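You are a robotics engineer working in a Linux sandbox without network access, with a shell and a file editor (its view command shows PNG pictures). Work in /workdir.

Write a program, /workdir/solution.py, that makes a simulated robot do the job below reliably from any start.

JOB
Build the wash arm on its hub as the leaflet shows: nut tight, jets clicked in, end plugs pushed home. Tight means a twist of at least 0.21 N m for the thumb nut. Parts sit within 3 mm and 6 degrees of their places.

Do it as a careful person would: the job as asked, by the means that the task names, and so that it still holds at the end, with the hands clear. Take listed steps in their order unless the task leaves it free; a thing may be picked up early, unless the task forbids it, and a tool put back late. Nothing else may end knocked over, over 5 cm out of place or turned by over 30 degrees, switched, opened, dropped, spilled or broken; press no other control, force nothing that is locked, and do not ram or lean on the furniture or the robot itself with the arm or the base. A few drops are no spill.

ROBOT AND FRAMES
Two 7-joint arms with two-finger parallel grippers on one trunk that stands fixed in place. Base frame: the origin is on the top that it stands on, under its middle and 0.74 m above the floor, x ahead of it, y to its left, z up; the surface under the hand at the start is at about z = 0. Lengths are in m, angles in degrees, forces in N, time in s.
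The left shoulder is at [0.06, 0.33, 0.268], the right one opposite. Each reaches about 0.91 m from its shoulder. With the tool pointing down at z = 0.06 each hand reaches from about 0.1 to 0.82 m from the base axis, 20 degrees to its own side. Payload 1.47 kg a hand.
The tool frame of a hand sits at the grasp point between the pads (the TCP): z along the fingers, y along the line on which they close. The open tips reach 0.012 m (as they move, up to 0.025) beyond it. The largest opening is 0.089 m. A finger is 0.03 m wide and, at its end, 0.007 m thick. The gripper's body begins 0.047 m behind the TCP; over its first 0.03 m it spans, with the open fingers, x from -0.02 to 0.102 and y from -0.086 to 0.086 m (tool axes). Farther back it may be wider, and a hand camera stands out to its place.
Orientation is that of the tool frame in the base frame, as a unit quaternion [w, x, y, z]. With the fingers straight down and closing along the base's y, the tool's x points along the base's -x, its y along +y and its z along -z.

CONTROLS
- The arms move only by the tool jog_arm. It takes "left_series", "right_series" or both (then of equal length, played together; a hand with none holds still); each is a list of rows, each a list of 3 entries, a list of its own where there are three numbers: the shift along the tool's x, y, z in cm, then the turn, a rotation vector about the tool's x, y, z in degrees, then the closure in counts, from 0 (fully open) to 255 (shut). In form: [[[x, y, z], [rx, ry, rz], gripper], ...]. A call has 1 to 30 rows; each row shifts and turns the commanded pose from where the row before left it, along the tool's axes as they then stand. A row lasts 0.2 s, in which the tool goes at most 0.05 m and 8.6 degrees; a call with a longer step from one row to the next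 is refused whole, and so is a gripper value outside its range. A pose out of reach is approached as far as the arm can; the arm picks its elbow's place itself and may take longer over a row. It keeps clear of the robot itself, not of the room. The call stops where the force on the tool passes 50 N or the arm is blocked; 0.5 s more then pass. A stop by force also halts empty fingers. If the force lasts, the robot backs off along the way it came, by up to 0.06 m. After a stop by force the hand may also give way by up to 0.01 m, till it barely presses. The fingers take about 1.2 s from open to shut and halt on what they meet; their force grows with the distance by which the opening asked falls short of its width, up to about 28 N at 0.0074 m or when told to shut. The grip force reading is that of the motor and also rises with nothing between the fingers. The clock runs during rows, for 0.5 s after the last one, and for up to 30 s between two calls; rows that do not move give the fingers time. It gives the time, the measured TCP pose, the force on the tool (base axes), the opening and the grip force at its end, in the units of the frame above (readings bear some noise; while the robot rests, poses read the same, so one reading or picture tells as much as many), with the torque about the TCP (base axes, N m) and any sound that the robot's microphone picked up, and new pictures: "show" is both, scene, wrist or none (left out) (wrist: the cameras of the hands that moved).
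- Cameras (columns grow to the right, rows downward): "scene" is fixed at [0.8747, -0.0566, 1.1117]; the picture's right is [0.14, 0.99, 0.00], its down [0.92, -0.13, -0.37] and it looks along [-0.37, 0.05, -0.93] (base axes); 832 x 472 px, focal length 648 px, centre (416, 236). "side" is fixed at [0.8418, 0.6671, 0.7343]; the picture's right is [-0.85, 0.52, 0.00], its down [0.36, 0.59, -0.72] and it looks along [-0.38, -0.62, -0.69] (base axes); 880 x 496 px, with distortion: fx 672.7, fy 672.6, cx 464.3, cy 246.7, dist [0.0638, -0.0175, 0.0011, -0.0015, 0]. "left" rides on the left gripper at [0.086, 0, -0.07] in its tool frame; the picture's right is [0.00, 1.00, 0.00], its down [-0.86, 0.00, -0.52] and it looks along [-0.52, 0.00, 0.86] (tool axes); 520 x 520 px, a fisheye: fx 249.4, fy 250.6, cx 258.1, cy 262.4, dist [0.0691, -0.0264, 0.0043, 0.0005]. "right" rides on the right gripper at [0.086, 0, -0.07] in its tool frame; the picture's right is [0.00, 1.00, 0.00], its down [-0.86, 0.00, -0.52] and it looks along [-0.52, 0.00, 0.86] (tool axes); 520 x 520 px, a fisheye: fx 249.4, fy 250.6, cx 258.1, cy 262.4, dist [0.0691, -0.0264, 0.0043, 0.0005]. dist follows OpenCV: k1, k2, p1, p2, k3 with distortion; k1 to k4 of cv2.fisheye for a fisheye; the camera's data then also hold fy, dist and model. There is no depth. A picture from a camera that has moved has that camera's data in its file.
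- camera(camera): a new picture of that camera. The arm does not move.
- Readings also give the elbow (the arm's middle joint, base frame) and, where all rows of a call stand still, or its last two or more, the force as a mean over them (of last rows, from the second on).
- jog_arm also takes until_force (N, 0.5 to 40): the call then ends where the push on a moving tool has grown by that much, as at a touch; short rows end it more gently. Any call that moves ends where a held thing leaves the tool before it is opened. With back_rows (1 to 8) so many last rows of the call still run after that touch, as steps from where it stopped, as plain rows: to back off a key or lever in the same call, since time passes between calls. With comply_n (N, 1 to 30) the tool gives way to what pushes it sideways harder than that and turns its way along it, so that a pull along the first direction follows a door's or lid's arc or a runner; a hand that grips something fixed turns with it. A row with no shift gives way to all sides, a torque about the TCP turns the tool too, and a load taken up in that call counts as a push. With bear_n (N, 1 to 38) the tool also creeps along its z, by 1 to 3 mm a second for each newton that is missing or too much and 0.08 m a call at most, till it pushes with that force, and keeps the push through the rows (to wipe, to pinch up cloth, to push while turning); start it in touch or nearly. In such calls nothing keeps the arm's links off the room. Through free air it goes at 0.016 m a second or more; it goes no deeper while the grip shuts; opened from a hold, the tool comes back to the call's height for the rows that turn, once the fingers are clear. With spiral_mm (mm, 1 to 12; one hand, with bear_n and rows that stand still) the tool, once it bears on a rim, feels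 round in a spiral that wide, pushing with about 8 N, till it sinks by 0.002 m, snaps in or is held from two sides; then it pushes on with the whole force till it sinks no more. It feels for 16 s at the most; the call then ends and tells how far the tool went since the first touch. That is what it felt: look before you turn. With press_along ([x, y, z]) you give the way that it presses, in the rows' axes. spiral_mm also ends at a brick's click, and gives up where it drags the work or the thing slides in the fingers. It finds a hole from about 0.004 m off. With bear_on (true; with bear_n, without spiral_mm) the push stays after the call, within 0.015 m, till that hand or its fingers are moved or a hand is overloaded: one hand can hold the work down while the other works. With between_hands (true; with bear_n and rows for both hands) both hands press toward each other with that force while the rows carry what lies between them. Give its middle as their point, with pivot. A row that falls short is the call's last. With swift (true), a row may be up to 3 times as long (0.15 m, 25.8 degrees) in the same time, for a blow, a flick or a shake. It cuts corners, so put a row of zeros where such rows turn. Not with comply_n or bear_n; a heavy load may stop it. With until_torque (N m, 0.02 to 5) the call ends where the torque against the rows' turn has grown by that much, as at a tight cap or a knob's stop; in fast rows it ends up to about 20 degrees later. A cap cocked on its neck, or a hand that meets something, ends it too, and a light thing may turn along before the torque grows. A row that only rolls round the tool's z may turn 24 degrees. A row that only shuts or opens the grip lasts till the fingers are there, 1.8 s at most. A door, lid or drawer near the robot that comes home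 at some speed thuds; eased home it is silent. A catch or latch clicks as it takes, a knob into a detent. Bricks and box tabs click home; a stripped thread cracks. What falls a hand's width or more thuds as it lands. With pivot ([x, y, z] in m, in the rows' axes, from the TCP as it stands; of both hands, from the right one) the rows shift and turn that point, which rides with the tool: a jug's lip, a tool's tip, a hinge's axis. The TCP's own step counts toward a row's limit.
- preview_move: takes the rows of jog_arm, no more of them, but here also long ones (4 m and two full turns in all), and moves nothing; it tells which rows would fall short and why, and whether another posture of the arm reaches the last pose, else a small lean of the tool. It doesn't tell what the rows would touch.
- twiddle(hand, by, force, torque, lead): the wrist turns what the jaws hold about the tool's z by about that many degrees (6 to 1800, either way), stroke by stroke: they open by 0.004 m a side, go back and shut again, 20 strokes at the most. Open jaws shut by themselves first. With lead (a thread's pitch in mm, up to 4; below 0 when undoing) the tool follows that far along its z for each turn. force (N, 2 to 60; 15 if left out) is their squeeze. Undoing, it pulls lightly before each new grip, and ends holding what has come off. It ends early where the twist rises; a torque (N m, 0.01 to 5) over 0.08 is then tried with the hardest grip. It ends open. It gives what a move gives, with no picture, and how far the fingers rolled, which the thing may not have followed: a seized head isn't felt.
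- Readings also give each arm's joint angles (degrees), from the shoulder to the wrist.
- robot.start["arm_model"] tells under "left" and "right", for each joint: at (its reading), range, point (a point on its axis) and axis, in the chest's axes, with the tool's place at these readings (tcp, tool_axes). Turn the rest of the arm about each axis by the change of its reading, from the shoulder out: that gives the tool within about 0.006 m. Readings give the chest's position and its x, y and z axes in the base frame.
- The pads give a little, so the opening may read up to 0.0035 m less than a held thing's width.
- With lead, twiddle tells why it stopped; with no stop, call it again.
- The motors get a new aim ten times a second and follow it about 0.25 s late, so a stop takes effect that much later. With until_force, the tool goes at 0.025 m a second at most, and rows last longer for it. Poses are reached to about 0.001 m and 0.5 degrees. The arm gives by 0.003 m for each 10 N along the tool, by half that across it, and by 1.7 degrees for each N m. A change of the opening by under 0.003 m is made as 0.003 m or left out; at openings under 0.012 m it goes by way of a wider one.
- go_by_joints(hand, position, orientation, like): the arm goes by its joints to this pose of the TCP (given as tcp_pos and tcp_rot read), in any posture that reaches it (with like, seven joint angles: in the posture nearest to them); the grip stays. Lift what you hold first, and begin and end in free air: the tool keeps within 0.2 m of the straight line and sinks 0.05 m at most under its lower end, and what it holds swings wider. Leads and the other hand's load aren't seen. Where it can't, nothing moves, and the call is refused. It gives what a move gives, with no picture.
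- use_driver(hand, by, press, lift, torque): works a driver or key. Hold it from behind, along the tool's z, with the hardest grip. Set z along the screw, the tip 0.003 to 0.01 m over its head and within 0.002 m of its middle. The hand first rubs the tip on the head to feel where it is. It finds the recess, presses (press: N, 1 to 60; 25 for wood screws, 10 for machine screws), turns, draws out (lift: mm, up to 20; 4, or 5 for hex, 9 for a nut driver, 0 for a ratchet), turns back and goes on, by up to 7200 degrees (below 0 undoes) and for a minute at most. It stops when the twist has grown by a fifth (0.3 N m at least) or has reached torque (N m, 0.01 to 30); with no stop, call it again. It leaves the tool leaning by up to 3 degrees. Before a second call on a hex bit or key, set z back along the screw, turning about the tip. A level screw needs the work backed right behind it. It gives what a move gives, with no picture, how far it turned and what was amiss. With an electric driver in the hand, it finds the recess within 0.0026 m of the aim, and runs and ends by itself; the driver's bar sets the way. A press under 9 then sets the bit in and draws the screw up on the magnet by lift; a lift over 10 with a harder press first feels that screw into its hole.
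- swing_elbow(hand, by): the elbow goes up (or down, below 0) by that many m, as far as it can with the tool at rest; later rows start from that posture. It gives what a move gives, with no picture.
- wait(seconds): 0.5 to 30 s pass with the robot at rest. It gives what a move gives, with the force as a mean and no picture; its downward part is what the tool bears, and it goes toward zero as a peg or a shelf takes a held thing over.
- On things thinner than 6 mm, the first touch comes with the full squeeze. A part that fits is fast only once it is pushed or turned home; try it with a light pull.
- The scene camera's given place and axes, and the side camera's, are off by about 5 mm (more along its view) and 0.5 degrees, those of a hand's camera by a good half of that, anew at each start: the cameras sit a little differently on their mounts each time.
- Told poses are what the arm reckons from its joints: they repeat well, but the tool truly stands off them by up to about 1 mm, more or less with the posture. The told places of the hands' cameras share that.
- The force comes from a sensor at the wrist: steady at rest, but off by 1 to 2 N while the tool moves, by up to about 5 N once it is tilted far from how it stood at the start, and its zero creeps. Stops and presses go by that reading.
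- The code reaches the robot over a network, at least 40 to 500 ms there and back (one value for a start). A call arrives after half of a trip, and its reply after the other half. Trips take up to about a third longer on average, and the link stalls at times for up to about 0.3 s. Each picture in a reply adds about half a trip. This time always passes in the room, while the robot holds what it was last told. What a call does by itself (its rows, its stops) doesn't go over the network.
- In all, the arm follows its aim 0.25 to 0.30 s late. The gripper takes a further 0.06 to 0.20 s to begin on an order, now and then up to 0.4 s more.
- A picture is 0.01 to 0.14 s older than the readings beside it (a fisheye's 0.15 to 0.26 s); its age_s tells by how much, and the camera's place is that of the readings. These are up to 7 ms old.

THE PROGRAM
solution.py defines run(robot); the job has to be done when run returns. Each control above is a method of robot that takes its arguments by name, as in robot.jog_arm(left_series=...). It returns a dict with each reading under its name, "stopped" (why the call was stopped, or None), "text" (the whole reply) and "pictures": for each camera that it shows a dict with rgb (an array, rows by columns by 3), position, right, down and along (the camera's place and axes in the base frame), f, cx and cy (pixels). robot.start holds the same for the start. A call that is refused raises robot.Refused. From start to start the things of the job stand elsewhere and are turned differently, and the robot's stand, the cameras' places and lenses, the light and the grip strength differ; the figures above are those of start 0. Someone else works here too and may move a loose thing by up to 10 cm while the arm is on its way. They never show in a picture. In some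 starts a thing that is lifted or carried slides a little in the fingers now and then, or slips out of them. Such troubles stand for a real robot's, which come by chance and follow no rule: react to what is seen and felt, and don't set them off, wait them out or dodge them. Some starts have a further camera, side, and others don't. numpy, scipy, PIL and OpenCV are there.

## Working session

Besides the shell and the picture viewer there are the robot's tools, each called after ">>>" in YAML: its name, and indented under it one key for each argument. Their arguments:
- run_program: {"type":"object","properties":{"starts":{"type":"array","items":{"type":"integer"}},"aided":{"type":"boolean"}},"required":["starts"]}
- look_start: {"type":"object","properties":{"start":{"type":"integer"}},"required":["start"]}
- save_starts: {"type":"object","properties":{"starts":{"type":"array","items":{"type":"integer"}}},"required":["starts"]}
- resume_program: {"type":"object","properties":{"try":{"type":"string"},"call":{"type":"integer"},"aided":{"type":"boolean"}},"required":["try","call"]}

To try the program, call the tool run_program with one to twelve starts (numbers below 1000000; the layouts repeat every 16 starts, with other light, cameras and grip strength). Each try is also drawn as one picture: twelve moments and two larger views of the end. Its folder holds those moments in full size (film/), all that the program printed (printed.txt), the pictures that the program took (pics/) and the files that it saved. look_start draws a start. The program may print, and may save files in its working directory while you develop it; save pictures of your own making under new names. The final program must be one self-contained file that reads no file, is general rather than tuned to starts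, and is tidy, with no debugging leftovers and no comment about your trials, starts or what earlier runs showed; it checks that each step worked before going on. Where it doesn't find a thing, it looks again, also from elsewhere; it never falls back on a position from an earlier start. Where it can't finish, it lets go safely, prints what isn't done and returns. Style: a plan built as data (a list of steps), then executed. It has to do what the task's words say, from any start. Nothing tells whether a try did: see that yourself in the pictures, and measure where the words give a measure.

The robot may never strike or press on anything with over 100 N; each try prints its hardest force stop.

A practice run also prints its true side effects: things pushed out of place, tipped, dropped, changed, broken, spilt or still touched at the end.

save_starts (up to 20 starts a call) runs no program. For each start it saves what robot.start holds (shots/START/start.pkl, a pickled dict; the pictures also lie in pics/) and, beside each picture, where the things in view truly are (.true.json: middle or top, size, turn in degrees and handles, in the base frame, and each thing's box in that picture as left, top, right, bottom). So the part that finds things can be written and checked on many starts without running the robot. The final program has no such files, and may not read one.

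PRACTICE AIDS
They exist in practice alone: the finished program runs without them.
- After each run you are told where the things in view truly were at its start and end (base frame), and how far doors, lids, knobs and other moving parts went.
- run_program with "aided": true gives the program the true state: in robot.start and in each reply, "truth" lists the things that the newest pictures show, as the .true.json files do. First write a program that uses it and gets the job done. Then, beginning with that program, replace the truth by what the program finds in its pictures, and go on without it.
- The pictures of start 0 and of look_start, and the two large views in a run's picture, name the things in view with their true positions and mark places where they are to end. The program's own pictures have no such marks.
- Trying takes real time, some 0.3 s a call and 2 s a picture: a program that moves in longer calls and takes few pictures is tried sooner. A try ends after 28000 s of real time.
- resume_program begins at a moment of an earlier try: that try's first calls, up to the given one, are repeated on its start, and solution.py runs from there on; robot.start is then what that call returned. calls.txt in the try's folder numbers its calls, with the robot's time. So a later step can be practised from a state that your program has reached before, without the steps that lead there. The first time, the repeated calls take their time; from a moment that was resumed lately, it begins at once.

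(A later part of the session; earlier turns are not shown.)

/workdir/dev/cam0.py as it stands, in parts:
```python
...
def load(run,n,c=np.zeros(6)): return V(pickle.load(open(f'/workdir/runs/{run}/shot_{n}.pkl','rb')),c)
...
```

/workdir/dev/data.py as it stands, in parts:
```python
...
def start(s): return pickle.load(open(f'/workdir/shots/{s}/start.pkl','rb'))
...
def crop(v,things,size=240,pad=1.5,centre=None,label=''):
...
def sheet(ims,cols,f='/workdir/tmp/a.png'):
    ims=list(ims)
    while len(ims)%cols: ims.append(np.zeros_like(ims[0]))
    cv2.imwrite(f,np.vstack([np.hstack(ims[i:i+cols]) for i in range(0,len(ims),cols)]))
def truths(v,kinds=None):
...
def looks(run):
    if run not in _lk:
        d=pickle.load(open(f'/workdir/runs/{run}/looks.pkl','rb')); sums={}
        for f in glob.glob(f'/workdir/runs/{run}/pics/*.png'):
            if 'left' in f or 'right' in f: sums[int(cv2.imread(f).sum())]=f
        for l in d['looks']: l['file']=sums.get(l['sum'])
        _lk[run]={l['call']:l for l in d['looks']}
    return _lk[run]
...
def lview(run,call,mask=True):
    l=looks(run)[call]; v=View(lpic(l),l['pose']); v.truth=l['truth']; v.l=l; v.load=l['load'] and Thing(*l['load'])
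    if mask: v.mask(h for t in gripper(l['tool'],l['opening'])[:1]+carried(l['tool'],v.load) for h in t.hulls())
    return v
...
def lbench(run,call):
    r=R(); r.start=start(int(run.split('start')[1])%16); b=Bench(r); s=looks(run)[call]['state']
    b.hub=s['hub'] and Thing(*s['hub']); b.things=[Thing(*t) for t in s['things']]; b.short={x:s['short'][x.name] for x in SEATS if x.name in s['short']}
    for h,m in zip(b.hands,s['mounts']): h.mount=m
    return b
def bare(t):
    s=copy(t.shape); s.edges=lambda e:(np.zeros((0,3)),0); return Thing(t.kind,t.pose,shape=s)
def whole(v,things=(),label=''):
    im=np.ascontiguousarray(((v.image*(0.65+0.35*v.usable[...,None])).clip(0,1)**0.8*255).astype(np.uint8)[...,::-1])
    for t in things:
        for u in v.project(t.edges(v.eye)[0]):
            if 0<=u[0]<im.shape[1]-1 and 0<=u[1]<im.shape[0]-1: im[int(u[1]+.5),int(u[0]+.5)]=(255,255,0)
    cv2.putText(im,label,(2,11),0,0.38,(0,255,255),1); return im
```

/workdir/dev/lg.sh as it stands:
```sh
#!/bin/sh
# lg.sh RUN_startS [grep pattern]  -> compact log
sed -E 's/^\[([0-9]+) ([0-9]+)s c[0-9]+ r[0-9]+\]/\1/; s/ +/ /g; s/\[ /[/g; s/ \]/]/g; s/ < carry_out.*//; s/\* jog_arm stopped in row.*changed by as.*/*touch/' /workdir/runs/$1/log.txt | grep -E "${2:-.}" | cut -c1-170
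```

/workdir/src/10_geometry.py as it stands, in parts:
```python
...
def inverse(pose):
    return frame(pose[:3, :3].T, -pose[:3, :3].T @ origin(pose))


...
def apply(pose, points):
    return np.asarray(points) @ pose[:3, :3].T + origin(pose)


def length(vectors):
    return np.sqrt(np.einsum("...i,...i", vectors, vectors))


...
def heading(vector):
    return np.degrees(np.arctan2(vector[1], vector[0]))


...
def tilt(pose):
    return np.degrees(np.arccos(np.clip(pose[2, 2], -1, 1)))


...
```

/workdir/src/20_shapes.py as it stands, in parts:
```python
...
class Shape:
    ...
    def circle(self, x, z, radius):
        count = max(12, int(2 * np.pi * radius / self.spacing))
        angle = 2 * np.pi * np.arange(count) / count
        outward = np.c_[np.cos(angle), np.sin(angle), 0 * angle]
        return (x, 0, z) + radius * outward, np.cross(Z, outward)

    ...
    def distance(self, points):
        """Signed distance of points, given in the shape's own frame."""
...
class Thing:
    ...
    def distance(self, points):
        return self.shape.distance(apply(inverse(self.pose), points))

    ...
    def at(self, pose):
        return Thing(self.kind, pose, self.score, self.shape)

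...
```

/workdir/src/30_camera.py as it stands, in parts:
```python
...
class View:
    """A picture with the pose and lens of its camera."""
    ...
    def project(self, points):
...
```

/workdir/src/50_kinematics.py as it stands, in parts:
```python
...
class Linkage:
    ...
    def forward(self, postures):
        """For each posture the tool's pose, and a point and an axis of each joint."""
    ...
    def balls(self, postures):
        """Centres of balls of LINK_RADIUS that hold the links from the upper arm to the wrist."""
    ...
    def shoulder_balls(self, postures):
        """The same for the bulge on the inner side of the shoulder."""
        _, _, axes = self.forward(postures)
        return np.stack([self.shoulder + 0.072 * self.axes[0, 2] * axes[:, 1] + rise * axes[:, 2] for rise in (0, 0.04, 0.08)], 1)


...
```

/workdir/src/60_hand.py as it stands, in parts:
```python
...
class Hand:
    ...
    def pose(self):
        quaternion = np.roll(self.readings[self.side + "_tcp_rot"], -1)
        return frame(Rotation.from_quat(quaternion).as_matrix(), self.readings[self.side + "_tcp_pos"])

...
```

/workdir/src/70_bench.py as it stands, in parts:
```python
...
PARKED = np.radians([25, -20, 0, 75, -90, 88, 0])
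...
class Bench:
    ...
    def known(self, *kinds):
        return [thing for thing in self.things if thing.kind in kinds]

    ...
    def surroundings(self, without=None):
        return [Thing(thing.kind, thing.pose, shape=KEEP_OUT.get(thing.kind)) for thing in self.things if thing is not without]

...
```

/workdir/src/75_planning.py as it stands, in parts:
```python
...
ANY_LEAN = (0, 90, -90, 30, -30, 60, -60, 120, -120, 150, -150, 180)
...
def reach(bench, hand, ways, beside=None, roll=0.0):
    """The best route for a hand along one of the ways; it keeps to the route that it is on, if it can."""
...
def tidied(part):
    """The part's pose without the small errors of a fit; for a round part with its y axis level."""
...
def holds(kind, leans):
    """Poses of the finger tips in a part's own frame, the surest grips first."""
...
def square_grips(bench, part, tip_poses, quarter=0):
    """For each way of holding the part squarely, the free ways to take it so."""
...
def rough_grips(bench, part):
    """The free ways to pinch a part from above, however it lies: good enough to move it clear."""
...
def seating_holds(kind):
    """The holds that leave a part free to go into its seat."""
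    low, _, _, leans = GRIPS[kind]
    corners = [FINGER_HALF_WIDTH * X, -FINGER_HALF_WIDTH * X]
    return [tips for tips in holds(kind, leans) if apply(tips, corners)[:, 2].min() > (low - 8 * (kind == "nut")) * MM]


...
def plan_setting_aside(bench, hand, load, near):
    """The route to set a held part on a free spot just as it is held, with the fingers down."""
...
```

View /workdir/tmp/a.png

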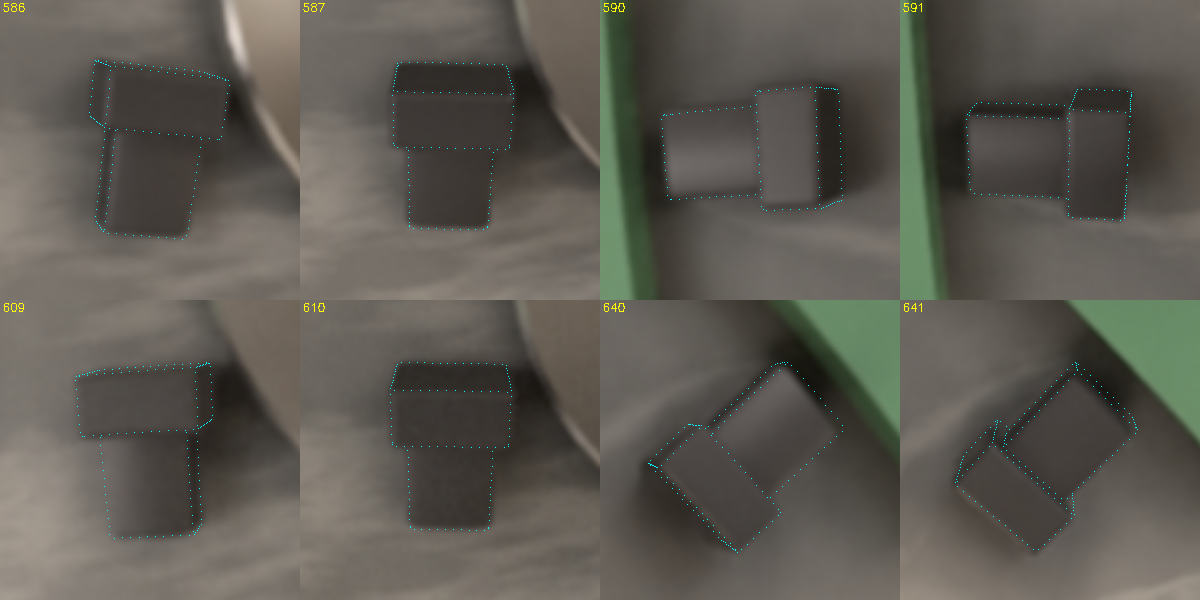

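```bash
cd /workdir; export OMP_NUM_THREADS=1 OPENBLAS_NUM_THREADS=1; cat > tmp/v.py <<'E'
exec(open('/workdir/dev/data.py').read())
ims=[]
for run,cs in (('018_start3',(84,85)),('018_start12',(85,86,91))):
    print(sorted(c for c in looks(run) if 80<c<95))
    b=lbench(run,[c for c in looks(run) if c>cs[1]][0])
    for h in b.hands: h.readings[h.side+'_joint angles']=np.degrees(PARKED)
    p=b.known('spacer')[0]; print(p.place,tilt(p.pose), b.known('board')[0].distance(p.place*(1,1,0)+.005*Z))
    print([(t.kind,round(float(length(t.place-p.place)),3)) for t in b.things if length(t.place-p.place)<.08])
    print('square',[len(w) for w in square_grips(b,p,seating_holds('spacer'))])
    print('any',[len(w) for w in square_grips(b,p,holds('spacer',ANY_LEAN))])
    G=list(rough_grips(b,p)); print('rough',[len(w) for w in G])
    for w in G:
        if w: print([(round(x.width*1000),round(heading(x.tool[:3,0]))) for x in w],[bool(reach(b,h,w)) for h in b.hands],[bool(plan_setting_aside(b,h,p.at(inverse(w[0].tool)@tidied(p)),p.place)) for h in b.hands])
    ims+=[crop(lview(run,c),[p]+b.known('board'),300,pad=3.5,label=str(c)) for c in cs if c in looks(run)]
sheet(ims,5)
E
python3 tmp/v.py;  dev/lg.sh 018_start7 | grep -vE "^[0-9]+ (push|\*touch)" | awk '/STEP fit the brass spacer/{p=1} p' | head -130
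```

```text
[81, 84, 85, 88, 89, 92, 93]
[ 0.47 -0.31  0.01] 62.97914029417881 0.007422662229501095
[('red jet', 0.062), ('spacer', 0.0)]
square [0, 0, 0, 0, 0, 0]
any [0, 0, 0, 0, 0, 0, 0, 0, 0, 0, 0, 0, 0, 0, 0, 0, 0, 0, 0, 0, 0, 1, 3, 3, 0, 0, 0, 0, 0, 0, 0, 0, 0, 0, 0, 0, 0, 0, 0, 0, 0, 0, 0, 0, 0, 0, 0, 0, 0, 0, 0, 0, 0, 0, 0, 0, 0, 0, 0, 0, 0, 0, 0, 0, 0, 0, 0, 0, 0, 0, 0, 0, 0, 0, 0, 0, 0, 0, 0, 0, 0, 0, 0, 0, 0, 0, 0, 0, 0, 0, 0, 0, 0, 0, 0, 0, 0, 0, 0, 0, 0, 0, 0, 0, 0, 0, 0, 0, 0, 0, 0, 0, 0, 0, 0, 0, 0, 0, 0, 0, 0, 0, 0, 0, 0, 0, 0, 0, 0, 0, 0, 0, 0, 0, 0, 0, 0, 0, 0, 0, 0, 0, 0, 0, 0, 0, 0, 0, 0, 0, 0, 0, 0, 0, 0, 0, 0, 0, 0, 0, 0, 0, 0, 0, 0, 0, 0, 0, 0, 0, 0, 0, 0, 0, 0, 0, 0, 0, 0, 0, 0, 0, 0, 0, 0, 0, 0, 0, 0, 0]
rough [0, 0, 0, 0, 0, 0, 0]
[81, 85, 86, 91, 94]
[0.4  0.32 0.01] 50.1365230497972 0.009293219019937335
[('spacer', 0.0), ('plug', 0.061), ('nut', 0.072)]
square [0, 1, 0, 2, 0, 2]
any [0, 1, 0, 2, 0, 2, 0, 0, 0, 0, 0, 0, 0, 0, 0, 0, 0, 0, 0, 0, 0, 0, 0, 0, 0, 0, 0, 0, 0, 0, 0, 0, 0, 0, 0, 0, 0, 0, 0, 0, 0, 0, 0, 0, 0, 0, 0, 0, 0, 0, 0, 0, 0, 1, 0, 0, 0, 1, 0, 1, 0, 0, 0, 0, 0, 0, 0, 0, 0, 0, 0, 0, 0, 0, 0, 0, 1, 0, 0, 0, 0, 0, 0, 1, 0, 1, 0, 0, 0, 0, 1, 1, 2, 0, 2, 0, 0, 0, 0, 0, 0, 0, 1, 0, 1, 0, 0, 0, 0, 1, 0, 0, 0, 0, 0, 0, 0, 0, 0, 0, 0, 0, 0, 0, 0, 0, 0, 0, 0, 0, 0, 0, 0, 0, 0, 0, 0, 0, 0, 0, 0, 0, 0, 0, 0, 0, 0, 0, 0, 0, 0, 0, 0, 0, 0, 0, 0, 0, 0, 0, 0, 0, 0, 0, 0, 0, 0, 0, 0, 0, 0, 0, 0, 0, 0, 0, 0, 0, 0, 0, 0, 0, 0, 0, 0, 0, 0, 0, 0, 0]
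rough [0, 0, 0, 1, 1, 3, 3]
[(30, 90)] [True, False] [True, True]
[(30, -90)] [True, False] [True, True]
[(30, 75), (30, 90), (30, 105)] [True, False] [True, True]
[(30, -105), (30, -90), (30, -75)] [True, False] [True, True]
65 STEP fit the brass spacer
65 route left [572.1 359.6 70.] z[0. -0. -1.] cam0 w75 o89 cost0.5 q[29 5 -26 126 3 50 0]
71 part spacer [602.4 359.5 14.6] t53 h-0.3 s2.21 ERR[-0.6 0.5 0.6] (t55 y142.0)
71 > regrip
71 route left [619.5 359.4 32.1] z[-0.4 0. -0.9] cam-0 w29 o43 cost1.3 q[24 39 -32 80 17 89 -9]
75 part spacer [602.8 359.7 15.] t55 h-6.9 s2.10 ERR[-0.2 0.7 1.] (t55 y142.0)
76 * jog_arm stopped in row 7 (left hand): the arm was blocked (upper arm on someth 
76 SETBACK stopped in row 7 (left hand): the arm was blocked (upper arm on something outside); the commanded pose is now the measured one < call < jog < look < approach <
76 > let_go
78 STEP fit the brass spacer
78 route left [581.5 380.9 70.] z[-0. -0. -1.] cam-45 w75 o89 cost0.4 q[17 20 -33 108 13 56 -67]
83 part spacer [602.5 359.8 14.9] t58 h-8.4 s2.07 ERR[-0.5 0.8 0.9] (t55 y142.0)
83 > regrip
83 route left [610.5 354.5 33.7] z[0.1 0.3 -1.] cam1 w29 o43 cost3.4 q[24 10 -26 121 -17 47 12]
87 part spacer [602.5 359.8 14.9] t55 h-0.3 s2.22 ERR[-0.5 0.8 0.9] (t55 y142.0)
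87 route left [620.2 359.7 31.8] z[-0.4 0. -0.9] cam-0 w29 o43 cost2.2 q[23 42 -32 76 18 93 -10]
90 part spacer [603. 359.1 15.] t52 h3.6 s2.07 ERR[0. 0.1 1.] (t55 y142.0)
91 part spacer [602.7 359.3 14.7] t53 h-1.1 s2.10 ERR[-0.3 0.3 0.7] (t55 y142.0)
93 feel 4 short 0.5 F[-0.5 -0.1 0.5]
95 took w27.7 (plan 29.3) load [-9.2 0. 23.3] ax[50.2 0.1 -86.5]
95 > lay_down
95 route left [560.9 162.6 31.1] z[0.3 -0.4 -0.9] cam-60 w29 o43 cost0.6 q[12 10 -7 126 47 36 -92]
98 feel 3 short 1.8 F[0. 0.3 0.]
101 part spacer [562.8 158.5 4.] t0 h-136.0 s2.23 ERR[-0.2 -0.5 -0.] (t0 y97.0)
101 route left [562.8 158.5 26.3] z[-0. 0. -1.] cam-100 w29 o43 cost0.6 q[14 8 0 123 0 49 -86]
104 part spacer [563.8 159.2 4.] t0 h-117.0 s2.30 ERR[0.8 0.2 -0.] (t0 y97.0)
105 part spacer [563.5 159.4 4.] t0 h-117.3 s2.19 ERR[0.5 0.4 0.] (t0 y97.0)
107 feel 4 short 0.6 F[-0.4 0.1 0.2]
109 took w27.7 (plan 29.4) load [-0.5 0. 22.2] ax[0. 0.3 -100.]
109 route left [460.9 72.6 100.2] z[-0. -0. -1.] cam-100 w29 o43 cost0.1 q[28 10 -3 113 1 57 -75]
111 hub rotor [461.9 72.8 -0.] t0 h-0.1 s0.64
111 hub rotor [462.2 72.8 -0.] t0 h-0.1 s0.57
111 load [-0.1 -0. 22.2] ax[0.8 0. -100.] spacer [518.4 112.8 159.] t0 h-100.2 s0.68 ERR[-0.6 0.8 0.] (t0 y103.0)
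112 hub rotor [461.8 72.9 -0.] t0 h-0.1 s0.63
112 hub rotor [461.8 73.1 -0.] t0 h-0.1 s0.60
112 load [-0.1 -0. 22.2] ax[1.2 -0. -100.] spacer [461.7 72.7 108.9] t0 h-112.4 s0.64 ERR[-0.3 0.7 -0.1] (t1 y103.0)
114 try 0 [-0. -0.4 0.]
116 feel 6 short 0.5 F[-0.2 0.1 -0.5]
117 feel 10 short 5.8 F[-0.6 0.2 0.4]
120 hub rotor [461.9 72.6 -0.] t0 h-0.1 s0.64
120 sits brass spacer True spacer [462.1 72.9 76.] t0 h40.6 s1.67 ERR[0.1 0.9 0.] (t0 y103.0)
120 STEP fit the thumb nut
120 route left [459.8 480.1 70.] z[-0. -0. -1.] cam-45 w75 o89 cost0.6 q[8 -17 -32 146 -12 50 -60]
125 part nut [480.8 458.7 8.7] t175 h41.0 s1.20 ERR[-0.2 0.7 -0.3] (t180 y-131.0)
125 > regrip
125 route left [487.4 470.1 26.4] z[-0.4 -0.8 -0.5] cam-120 w32 o46 cost4.1 q[-40 54 2 61 21 121 -157]
130 part nut [481. 459. 10.8] t21 h75.9 s1.02 ERR[-0. 1. 1.8] (t180 y-131.0)
130 route left [483. 467.1 33.] z[-0.1 -0.3 -0.9] cam76 w32 o46 cost3.6 q[29 23 -54 112 36 73 35]
132 part nut [483. 460.7 8.5] t0 h-145.1 s1.24 ERR[2. 2.7 -0.5] (t180 y-131.0)
132 route left [483. 460.7 32.2] z[0. -0. -1.] cam80 w32 o46 cost2.9 q[23 8 -33 125 5 49 67]
134 part nut [482.3 459.3 8.5] t0 h-173.5 s1.34 ERR[1.3 1.3 -0.5] (t180 y-131.0)
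135 part nut [480.7 458.4 8.6] t178 h-77.7 s1.14 ERR[-0.3 0.4 -0.4] (t180 y-131.0)
136 route left [487.3 469.8 26.2] z[-0.4 -0.8 -0.5] cam-120 w32 o46 cost4.7 q[-40 54 2 62 21 121 -157]
138 part nut [481.2 459.2 10.8] t22 h77.3 s1.07 ERR[0.2 1.2 1.8] (t180 y-131.0)
138 SETBACK things do not stay where they were seen < approach < take < regrip < fetch < fit_part
138 > let_go
138 STEP fit the thumb nut
138 route left [483.1 467.9 32.8] z[-0.1 -0.4 -0.9] cam77 w32 o46 cost1.5 q[28 24 -54 111 38 74 35]
140 part nut [482.9 460.9 8.5] t0 h-132.9 s1.28 ERR[1.9 2.9 -0.5] (t180 y-131.0)
140 route left [482.9 460.9 32.2] z[0. -0. -1.] cam40 w32 o46 cost0.6 q[24 -2 -33 135 -2 47 33]
142 part nut [482.1 458.3 8.5] t0 h-170.6 s1.33 ERR[1.1 0.3 -0.5] (t180 y-131.0)
143 part nut [480.5 458.5 8.6] t178 h-126.0 s1.15 ERR[-0.5 0.5 -0.4] (t180 y-131.0)
143 SETBACK no hand can get there < planned < approach < take < fetch < fit_part
143 > let_go
144 STEP fit the thumb nut
144 route left [450.5 458.5 70.] z[0. -0. -1.] cam0 w75 o89 cost0.4 q[11 -19 -24 148 -10 50 -5]
149 part nut [480.9 458.8 8.6] t180 h-176.7 s1.17 ERR[-0.1 0.8 -0.4] (t180 y-131.0)
149 > regrip
149 route left [487.5 470.2 26.2] z[-0.4 -0.8 -0.5] cam-120 w32 o46 cost4.2 q[-40 54 2 61 21 121 -157]
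154 part nut [481.2 459. 10.8] t22 h75.0 s1.07 ERR[0.2 1. 1.8] (t180 y-131.0)
154 route left [483.5 467.7 32.8] z[-0.1 -0.4 -0.9] cam75 w32 o46 cost3.6 q[28 25 -54 110 38 75 33]
156 part nut [483. 460.7 8.5] t0 h-152.8 s1.28 ERR[2. 2.7 -0.5] (t180 y-131.0)
156 route left [483. 460.7 32.2] z[0. -0. -1.] cam60 w32 o46 cost3.0 q[24 3 -33 130 2 48 50]
158 part nut [482.4 458.8 8.4] t0 h-163.5 s1.31 ERR[1.4 0.8 -0.6] (t180 y-131.0)
159 part nut [480.8 458.5 9.] t178 h-87.9 s1.19 ERR[-0.2 0.5 -0.] (t180 y-131.0)
160 route left [487.4 469.9 26.6] z[-0.4 -0.8 -0.5] cam-120 w32 o46 cost4.4 q[-40 54 2 62 21 121 -157]
162 part nut [481.2 458.8 10.8] t21 h77.7 s1.06 ERR[0.2 0.8 1.8] (t180 y-131.0)
162 SETBACK things do not stay where they were seen < approach < take < regrip < fetch < fit_part
162 > let_go
162 STEP fit the thumb nut
165 route left [395.9 347.3 110.] z[-0. -0. -1.] cam-45 w75 o89 cost0.6 q[-7 -21 -7 145 -3 57 -57]
169 route left [507.1 326.3 110.] z[0. -0. -1.] cam0 w75 o89 cost0.2 q[-3 -11 -4 135 -1 56 -6]
172 hub [460.7 70.6 -0.] t0 h-0.1 s0.71 ERR[-1.3 -2.4] (t0 y-141.0)
172 leaflet [190.8 -3.7 136.] t60 h-2.6 s1.13
172 tray [282.4 591.8 -0.] t0 h0.2 s1.16 ERR[-2.6 -8.2 -5.] (t0 y90.0)
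172 board [479.5 330. -0.] t0 h0.1 s2.23 ERR[-0.5 0.] (t0 y90.0)
172 rest [537.7 -256.4 -0.] t0 h9.7 s1.76
172 red jet [514.8 280.3 20.9] t0 h130.0 s2.02 ERR[-0.2 0.3 -0.1] (t0 y90.0)
172 red jet [562.9 236.1 8.] t90 h-5.3 s1.57 ERR[-0.1 0.1 -0.] (t90 y-4.0)
172 blue jet [514.7 330.5 21.] t0 h-131.3 s2.28 ERR[-0.3 0.5 -0.] (t0 y90.0)
172 blue jet [510.7 229.2 7.5] t90 h142.6 s1.89 ERR[-0.3 0.2 -0.5] (t90 y143.0)
172 blue jet [611.8 425.3 7.9] t90 h96.3 s1.89 ERR[-0.2 0.3 -0.1] (t90 y6.0)
172 blue jet [367.9 427. 7.9] t90 h162.4 s1.83 ERR[-0.1 0. -0.1] (t90 y73.0)
172 plug [399.9 295.6 28.4] t90 h-89.8 s1.29 ERR[-0.1 0.6 -0.6] (t0 y-90.0)
172 plug [399.9 365.1 28.3] t90 h90.0 s1.27 ERR[-0.1 0.1 -0.7] (t0 y90.0)
172 nut [480.9 458.7 8.8] t179 h139.8 s1.13 ERR[-0.1 0.7 -0.2] (t180 y-131.0)
172 route left [450.9 458.7 70.] z[0. -0. -1.] cam0 w75 o89 cost0.2 q[-23 -10 -5 141 -1 49 -27]
176 part nut [480.7 458.7 9.] t177 h-121.2 s1.21 ERR[-0.3 0.7 0.] (t180 y-131.0)
176 > regrip
176 route left [487.3 470.1 26.7] z[-0.4 -0.8 -0.5] cam-120 w32 o46 cost2.4 q[-40 54 2 61 21 121 -157]
181 part nut [481. 461. 8.5] t0 h89.9 s1.02 ERR[-0. 3. -0.5] (t180 y-131.0)
181 route left [481. 461. 32.2] z[-0. -0. -1.] cam-60 w32 o46 cost2.9 q[-23 9 -2 122 0 49 -85]
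183 part nut [482.9 458.1 8.5] t0 h-100.3 s1.35 ERR[1.9 0.1 -0.5] (t180 y-131.0)
184 part nut [482.8 458.1 8.5] t0 h-96.3 s0.96 ERR[1.8 0.1 -0.5] (t180 y-131.0)
186 feel 4 short 0.5 F[-0.4 0.3 0.1]
188 took w29.6 (plan 31.8) load [0.3 0. 24.1] ax[0. 0.4 -100.]
188 > lay_down
188 route left [502.9 478.4 33.3] z[-0. -0. -1.] cam-90 w32 o46 cost0.4 q[-22 17 0 110 0 54 -112]
191 feel 3 short 2.2 F[-0.1 0.3 0.1]
194 part nut [505. 478.4 8.2] t5 h149.6 s1.21 ERR[1. -1.6 -0.8] (t180 y-157.0)
194 route left [505. 478.4 31.9] z[-0. -0. -1.] cam-40 w32 o46 cost0.6 q[-24 10 -2 120 0 50 -67]
196 part nut [505.3 480.5 8.5] t0 h-158.9 s1.38 ERR[1.3 0.5 -0.5] (t180 y-157.0)
197 part nut [503.3 480.1 8.7] t177 h163.0 s1.10 ERR[-0.7 0.1 -0.3] (t180 y-157.0)
197 SETBACK no hand can get there < planned < approach < take < fetch < fit_part
197 > let_go
198 STEP fit the thumb nut
198 route left [473.3 480.1 70.] z[0. -0. -1.] cam0 w75 o89 cost0.2 q[-25 -4 -4 136 0 49 -29]
203 part nut [503.1 480.1 8.5] t178 h-154.3 s1.21 ERR[-0.9 0.1 -0.5] (t180 y-157.0)
203 > regrip
203 route left [503.1 480.1 27.4] z[0. -0. -1.] cam60 w32 o46 cost5.9 q[-12 6 2 125 0 49 50]
207 part nut [504.8 480.2 8.5] t0 h-151.1 s1.38 ERR[0.8 0.2 -0.5] (t180 y-157.0)
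208 part nut [503.2 479.7 8.9] t179 h-122.9 s1.16 ERR[-0.8 -0.3 -0.1] (t180 y-157.0)
211 feel 4 short 0.8 F[-0.2 0.1 0.1]
213 took w29.6 (plan 31.8) load [0.1 0. 19.4] ax[0. 0.3 100.]
213 > lay_down
213 route left [503.2 479.7 28.7] z[0. -0. -1.] cam30 w32 o46 cost0.3 q[-13 0 3 132 0 48 19]
216 feel 3 short 2.7 F[-0.1 0.1 0.3]
219 part nut [504.2 479.2 8.5] t0 h-168.5 s1.33 ERR[0.2 -0.8 -0.5] (t180 y143.0)
219 route left [504.2 479.2 32.2] z[-0. -0. -1.] cam-20 w32 o46 cost0.6 q[-18 -6 1 140 0 46 -38]
222 part nut [502.7 480.4 8.5] t180 h-79.1 s1.13 ERR[-1.3 0.4 -0.5] (t180 y143.0)
```

View /workdir/tmp/a.png

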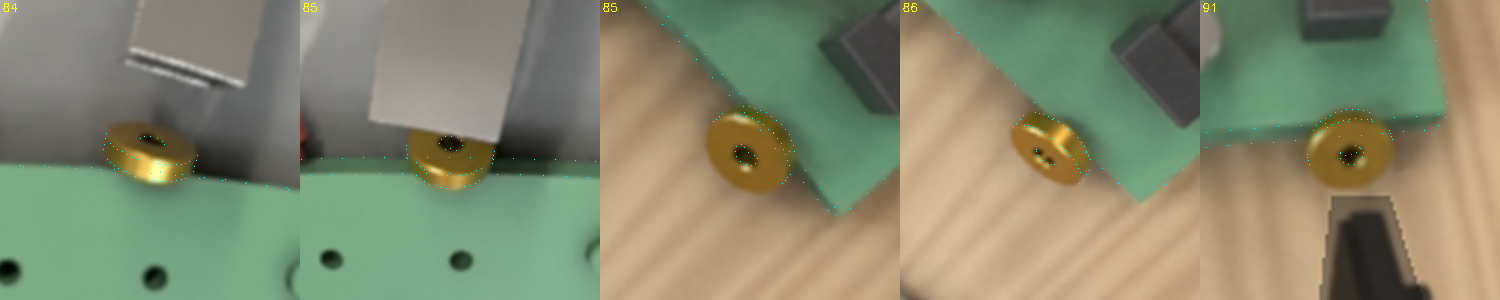

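```bash
cd /workdir; ls runs/018_start7 | head -20; sed -n 74,79p runs/018_start7/calls.txt | cut -c1-400; export OMP_NUM_THREADS=1 OPENBLAS_NUM_THREADS=1; cat > tmp/v.py <<'E'
exec(open('/workdir/dev/data.py').read())
for run in ('018_start7','018_start1','018_start0','018_start4','018_start9','018_start12','018_start13','018_start3'):
    last=None; out=[]
    for c,l in pickle.load(open(f'/workdir/runs/{run}/looks.pkl','rb'))['looks'] and [(l['call'],l) for l in pickle.load(open(f'/workdir/runs/{run}/looks.pkl','rb'))['looks']]:
        t=[t for t in l['truth'] if 'leaflet' in t['name']]
        if t and (last is None or length(np.subtract(t[0]['centre'],last))>.0015): last=t[0]['centre']; out.append((c,last,t[0]['yaw']))
    print(run,out, t and t[0].get('size'))
run='018_start7'; ims=[]
for c in (123,124,130,132,134,135,183,184):
    if c in looks(run):
        v=lview(run,c); t=truths(v,['nut'])[0]; ims.append(crop(v,[bare(t)],200,label=str(c)))
sheet(ims,8)
E
python3 tmp/v.py; python3 - <<'E'
import pickle,numpy as np
for s in range(16):
    d=pickle.load(open(f'/workdir/shots/{s}/start.pkl','rb')); print(s,d['chest position'],np.round(d['arm_model']['left']['point'][0],3),end=' ; ')
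E
```

```text
calls.txt
film
film.png
log.txt
looks.pkl
pics
printed.txt
solution.py
74 201.9 s go_by_joints
75 203.1 s jog_arm
76 206.7 s jog_arm
77 207.7 s jog_arm
78 208.9 s jog_arm
79 211.0 s jog_arm
018_start7 [(11, [0.159, 0.016, 0.133], 89.0), (104, [0.162, 0.017, 0.133], 88.0), (249, [0.168, -0.002, 0.133], 87.0)] [0.42, 0.193, 0.265]
018_start1 [(3, [0.203, -0.02, 0.133], 95.0), (623, [0.209, -0.017, 0.133], 96.0), (648, [0.212, -0.017, 0.133], 97.0)] [0.42, 0.193, 0.265]
018_start0 [(3, [0.181, -0.032, 0.133], 96.0), (518, [0.143, -0.026, 0.133], 91.0)] [0.42, 0.193, 0.265]
018_start4 [(9, [0.183, -0.044, 0.133], 90.0)] []
018_start9 [(11, [0.175, -0.002, 0.133], 93.0), (205, [0.176, -0.008, 0.133], 93.0)] []
018_start12 [(11, [0.187, 0.015, 0.133], 92.0)] []
018_start13 [(2, [0.105, -0.634, 0.133], 99.0)] [0.42, 0.193, 0.265]
018_start3 [(28, [0.097, -0.661, 0.133], 77.0)] []
0 [-0.0002, -0.0001, 0.2681] [0.06 0.33 0.  ] ; 1 [0.0, 0.0001, 0.268] [0.06 0.33 0.  ] ; 2 [-0.0, 0.0001, 0.2681] [0.06 0.33 0.  ] ; 3 [-0.0001, 0.0, 0.268] [0.06 0.33 0.  ] ; 4 [-0.0, -0.0001, 0.2681] [0.06 0.33 0.  ] ; 5 [-0.0001, -0.0001, 0.268] [0.06 0.33 0.  ] ; 6 [-0.0001, -0.0, 0.2681] [0.06 0.33 0.  ] ; 7 [0.0, 0.0, 0.268] [0.06 0.33 0.  ] ; 8 [0.0001, 0.0001, 0.268] [0.06 0.33 0.  ] ; 9 [0.0, 0.0, 0.2679] [0.06 0.33 0.  ] ; 10 [0.0, -0.0, 0.268] [0.06 0.33 0.  ] ; 11 [0.0001, 0.0, 0.2679] [0.06 0.33 0.  ] ; 12 [0.0001, 0.0001, 0.268] [0.06 0.33 0.  ] ; 13 [0.0001, -0.0, 0.2679] [0.06 0.33 0.  ] ; 14 [-0.0, 0.0001, 0.2681] [0.06 0.33 0.  ] ; 15 [-0.0001, -0.0, 0.2679] [0.06 0.33 0.  ] ; 
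```

View /workdir/tmp/a.png

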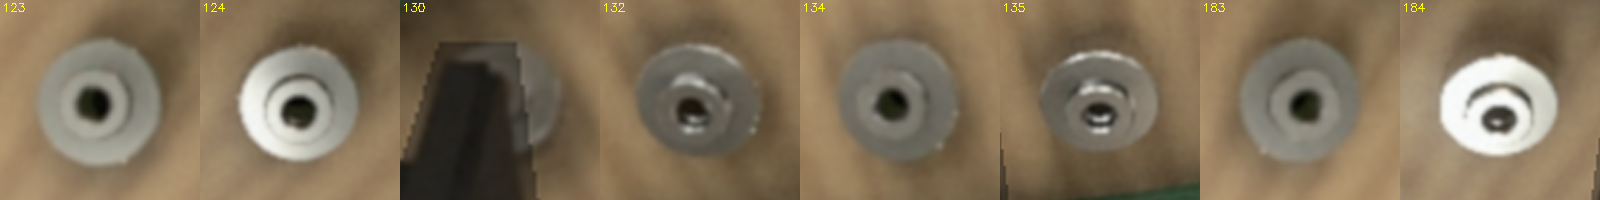

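View /workdir/runs/018_start0/film.png

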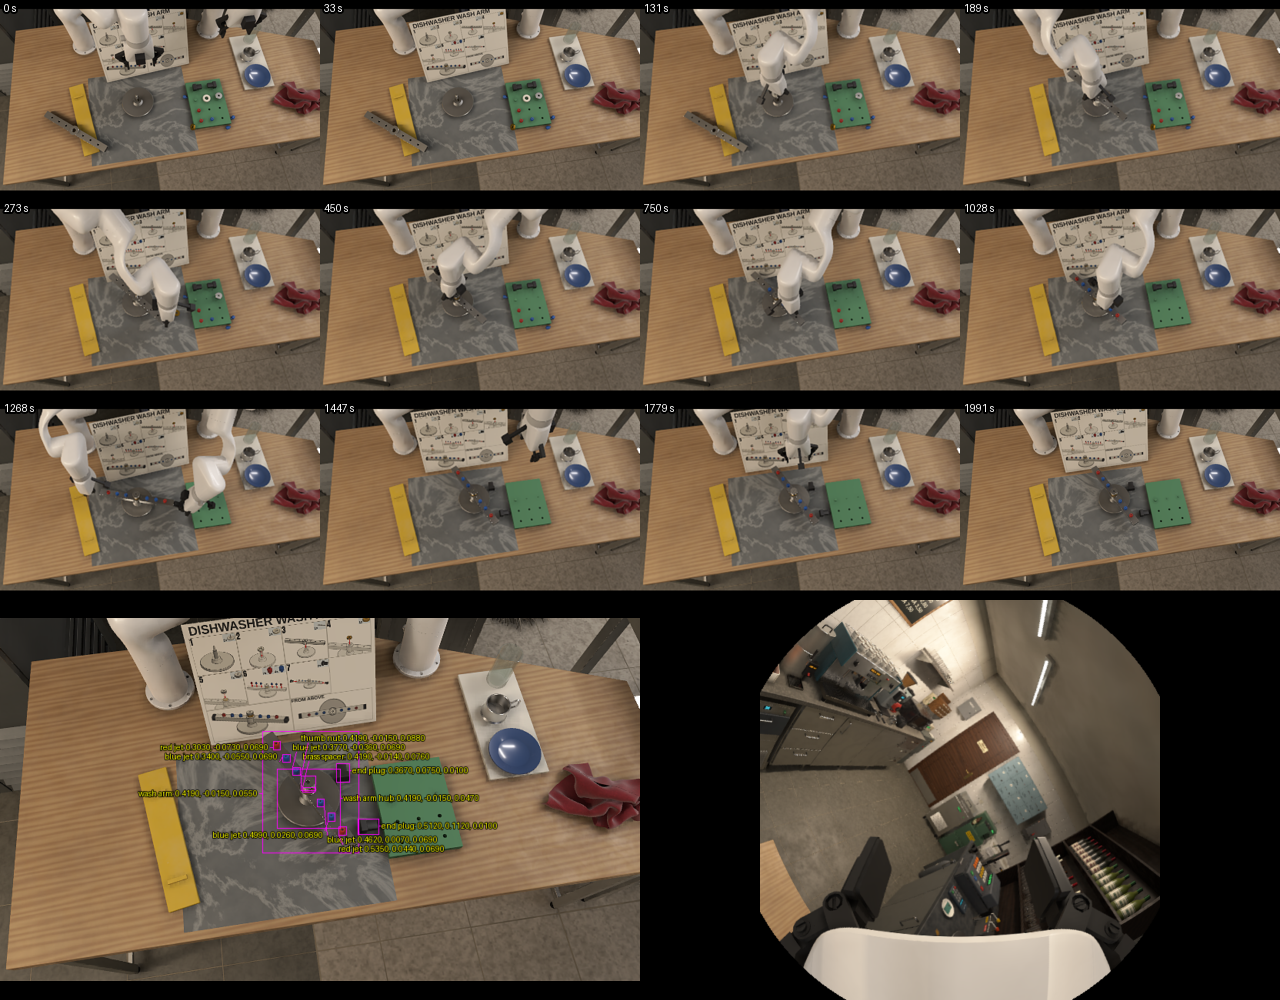

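```bash
cd /workdir; cat > solution.py <<'E'
def run(robot):
    s=robot.start
    print(s['left_joint angles'],s['left_elbow'],s['left_tcp_pos'],s['stopped'])
    for c in ('scene','side'):
        try:
            r=robot.camera(camera=c); print([t for t in r.get('truth',[]) if 'leaf' in t['name'] or 'stand' in t['name']])
        except Exception as e: print(e)
E
```

```text
(no output)
```

>>> resume_program:
  try: "018_start7"
  call: 76
  aided: true

```text
start 7: the program ran to its end; ended at 207 s after 2 calls; force stops 0; side effects: wash arm leaflet is still touched; picture: runs/019_start7/film.png
truly, at the start (base frame, m): wash arm hub middle [0.462, 0.073, 0.047], turned -141.0 degrees; bearing ring middle [0.46, 0.275, 0.023], turned 90.0 degrees; wash arm middle [0.406, -0.283, 0.026], turned 116.0 degrees; end plug middle [0.4, 0.295, 0.029], turned -90.0 degrees; end plug middle [0.4, 0.365, 0.029], turned 90.0 degrees; brass spacer middle [0.603, 0.359, 0.014], turned 141.0 degrees; blue jet middle [0.511, 0.229, 0.008], turned 143.0 degrees; blue jet middle [0.515, 0.33, 0.021], turned 90.0 degrees; red jet middle [0.563, 0.236, 0.008], turned -4.0 degrees; blue jet middle [0.368, 0.427, 0.008], turned 73.0 degrees; blue jet middle [0.612, 0.425, 0.008], turned 6.0 degrees; red jet middle [0.515, 0.28, 0.021], turned 90.0 degrees; thumb nut middle [0.481, 0.458, 0.009], turned -131.0 degrees; yellow drying board middle [0.476, -0.269, 0.008], turned 99.0 degrees; green drying board middle [0.48, 0.33, 0.013], turned 90.0 degrees; blue saucer middle [0.38, 0.6, 0.018], turned 90.0 degrees
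truly, at the end (base frame, m): wash arm hub middle [0.462, 0.073, 0.047], turned -141.0 degrees; bearing ring middle [0.461, 0.073, 0.035], turned 89.0 degrees; wash arm middle [0.462, 0.073, 0.055], turned 180.0 degrees; end plug middle [0.4, 0.295, 0.029], turned -90.0 degrees; end plug middle [0.4, 0.365, 0.029], turned 90.0 degrees; brass spacer middle [0.603, 0.359, 0.014], turned 142.0 degrees; blue jet middle [0.511, 0.229, 0.008], turned 143.0 degrees; blue jet middle [0.515, 0.33, 0.021], turned 90.0 degrees; red jet middle [0.563, 0.236, 0.008], turned -4.0 degrees; blue jet middle [0.368, 0.427, 0.008], turned 73.0 degrees; blue jet middle [0.612, 0.425, 0.008], turned 6.0 degrees; red jet middle [0.515, 0.28, 0.021], turned 90.0 degrees; thumb nut middle [0.481, 0.458, 0.009], turned -131.0 degrees; green drying board middle [0.48, 0.33, 0.013], turned 90.0 degrees; blue saucer middle [0.38, 0.6, 0.018], turned 90.0 degrees; white serving board middle [0.285, 0.6, 0.005], turned 90.0 degrees
[13.4, 56.3, -26.0, 61.0, 15.8, 91.4, -16.4] [0.3279, 0.29, 0.3912] [0.6349, 0.3528, 0.0706] stopped in row 7 (left hand): the arm was blocked (upper arm on something outside); the commanded pose is now the measured one
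[]
[]
```

```bash
cd /workdir; ls runs/019_start7/pics runs/019_start7/film; export OMP_NUM_THREADS=1 OPENBLAS_NUM_THREADS=1; cat > tmp/v.py <<'E'
exec(open('/workdir/dev/data.py').read())
b=lbench('018_start7',75); h=b.hands[0]; q=np.radians([[13.4, 56.3, -26.0, 61.0, 15.8, 91.4, -16.4]])
lf=b.known('leaflet')[0]; print(lf.place,heading(lf.pose[:3,0]),lf.score); print(apply(lf.pose,[[-.15,.21,0],[-.15,-.21,0],[.15,.21,0]])*1000)
ko=[t for t in b.surroundings() if t.kind=='leaflet'][0]
B=np.vstack([h.linkage.shoulder_balls(q)[0],h.linkage.balls(q)[0][:4]]); print(B*1000, lf.distance(B)*1000)
_,P,A=h.linkage.forward(q); c=apply(lf.pose,[-.15,.21,0])-h.linkage.shoulder; print('corner along J2, J3',c@A[0,1],c@A[0,2],c@np.cross(A[0,1],A[0,2]))
ims=[]
for f in sorted(glob.glob('/workdir/runs/019_start7/pics/*s*e.png')):
    d=json.load(open(f[:-3]+'json')); d['rgb']=cv2.imread(f)[...,::-1]; v=View(d); im=whole(v,[lf])
    for x in B: cv2.circle(im,tuple(v.project(x).astype(int)),int(.06/length(x-v.eye)*v.focal[0]),(0,0,255),1)
    ims.append(im[:470,:830])
sheet(ims,2)
E
python3 tmp/v.py
```

```text
runs/019_start7/film:
00_0s.png
01_12s.png
02_26s.png
03_65s.png
04_98s.png
05_111s.png
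06_118s.png
07_136s.png
08_153s.png
09_170s.png
10_199s.png
11_207s.png

runs/019_start7/pics:
096_left.json
096_left.png
097_scene.json
097_scene.png
098_side.json
098_side.png
[0.18 0.02 0.14] 1.5101529828488534 0.7354502077241838
[[ 104.07  223.74  265.9 ]
 [ 115.13 -196.12  265.9 ]
 [ 254.01  227.69    6.1 ]]
[[ 43.31 259.96 268.  ]
 [ 10.94 267.68 245.81]
 [-21.43 275.4  223.61]
 [202.29 296.07 365.5 ]
 [249.72 284.76 398.  ]
 [297.15 273.45 430.51]
 [327.91 289.79 391.32]] [ 70.05 104.06 141.25 156.62 204.95 257.58 263.94]
corner along J2, J3 -0.09315300530650679 -0.055002371822575245 -0.039194585147687006
```

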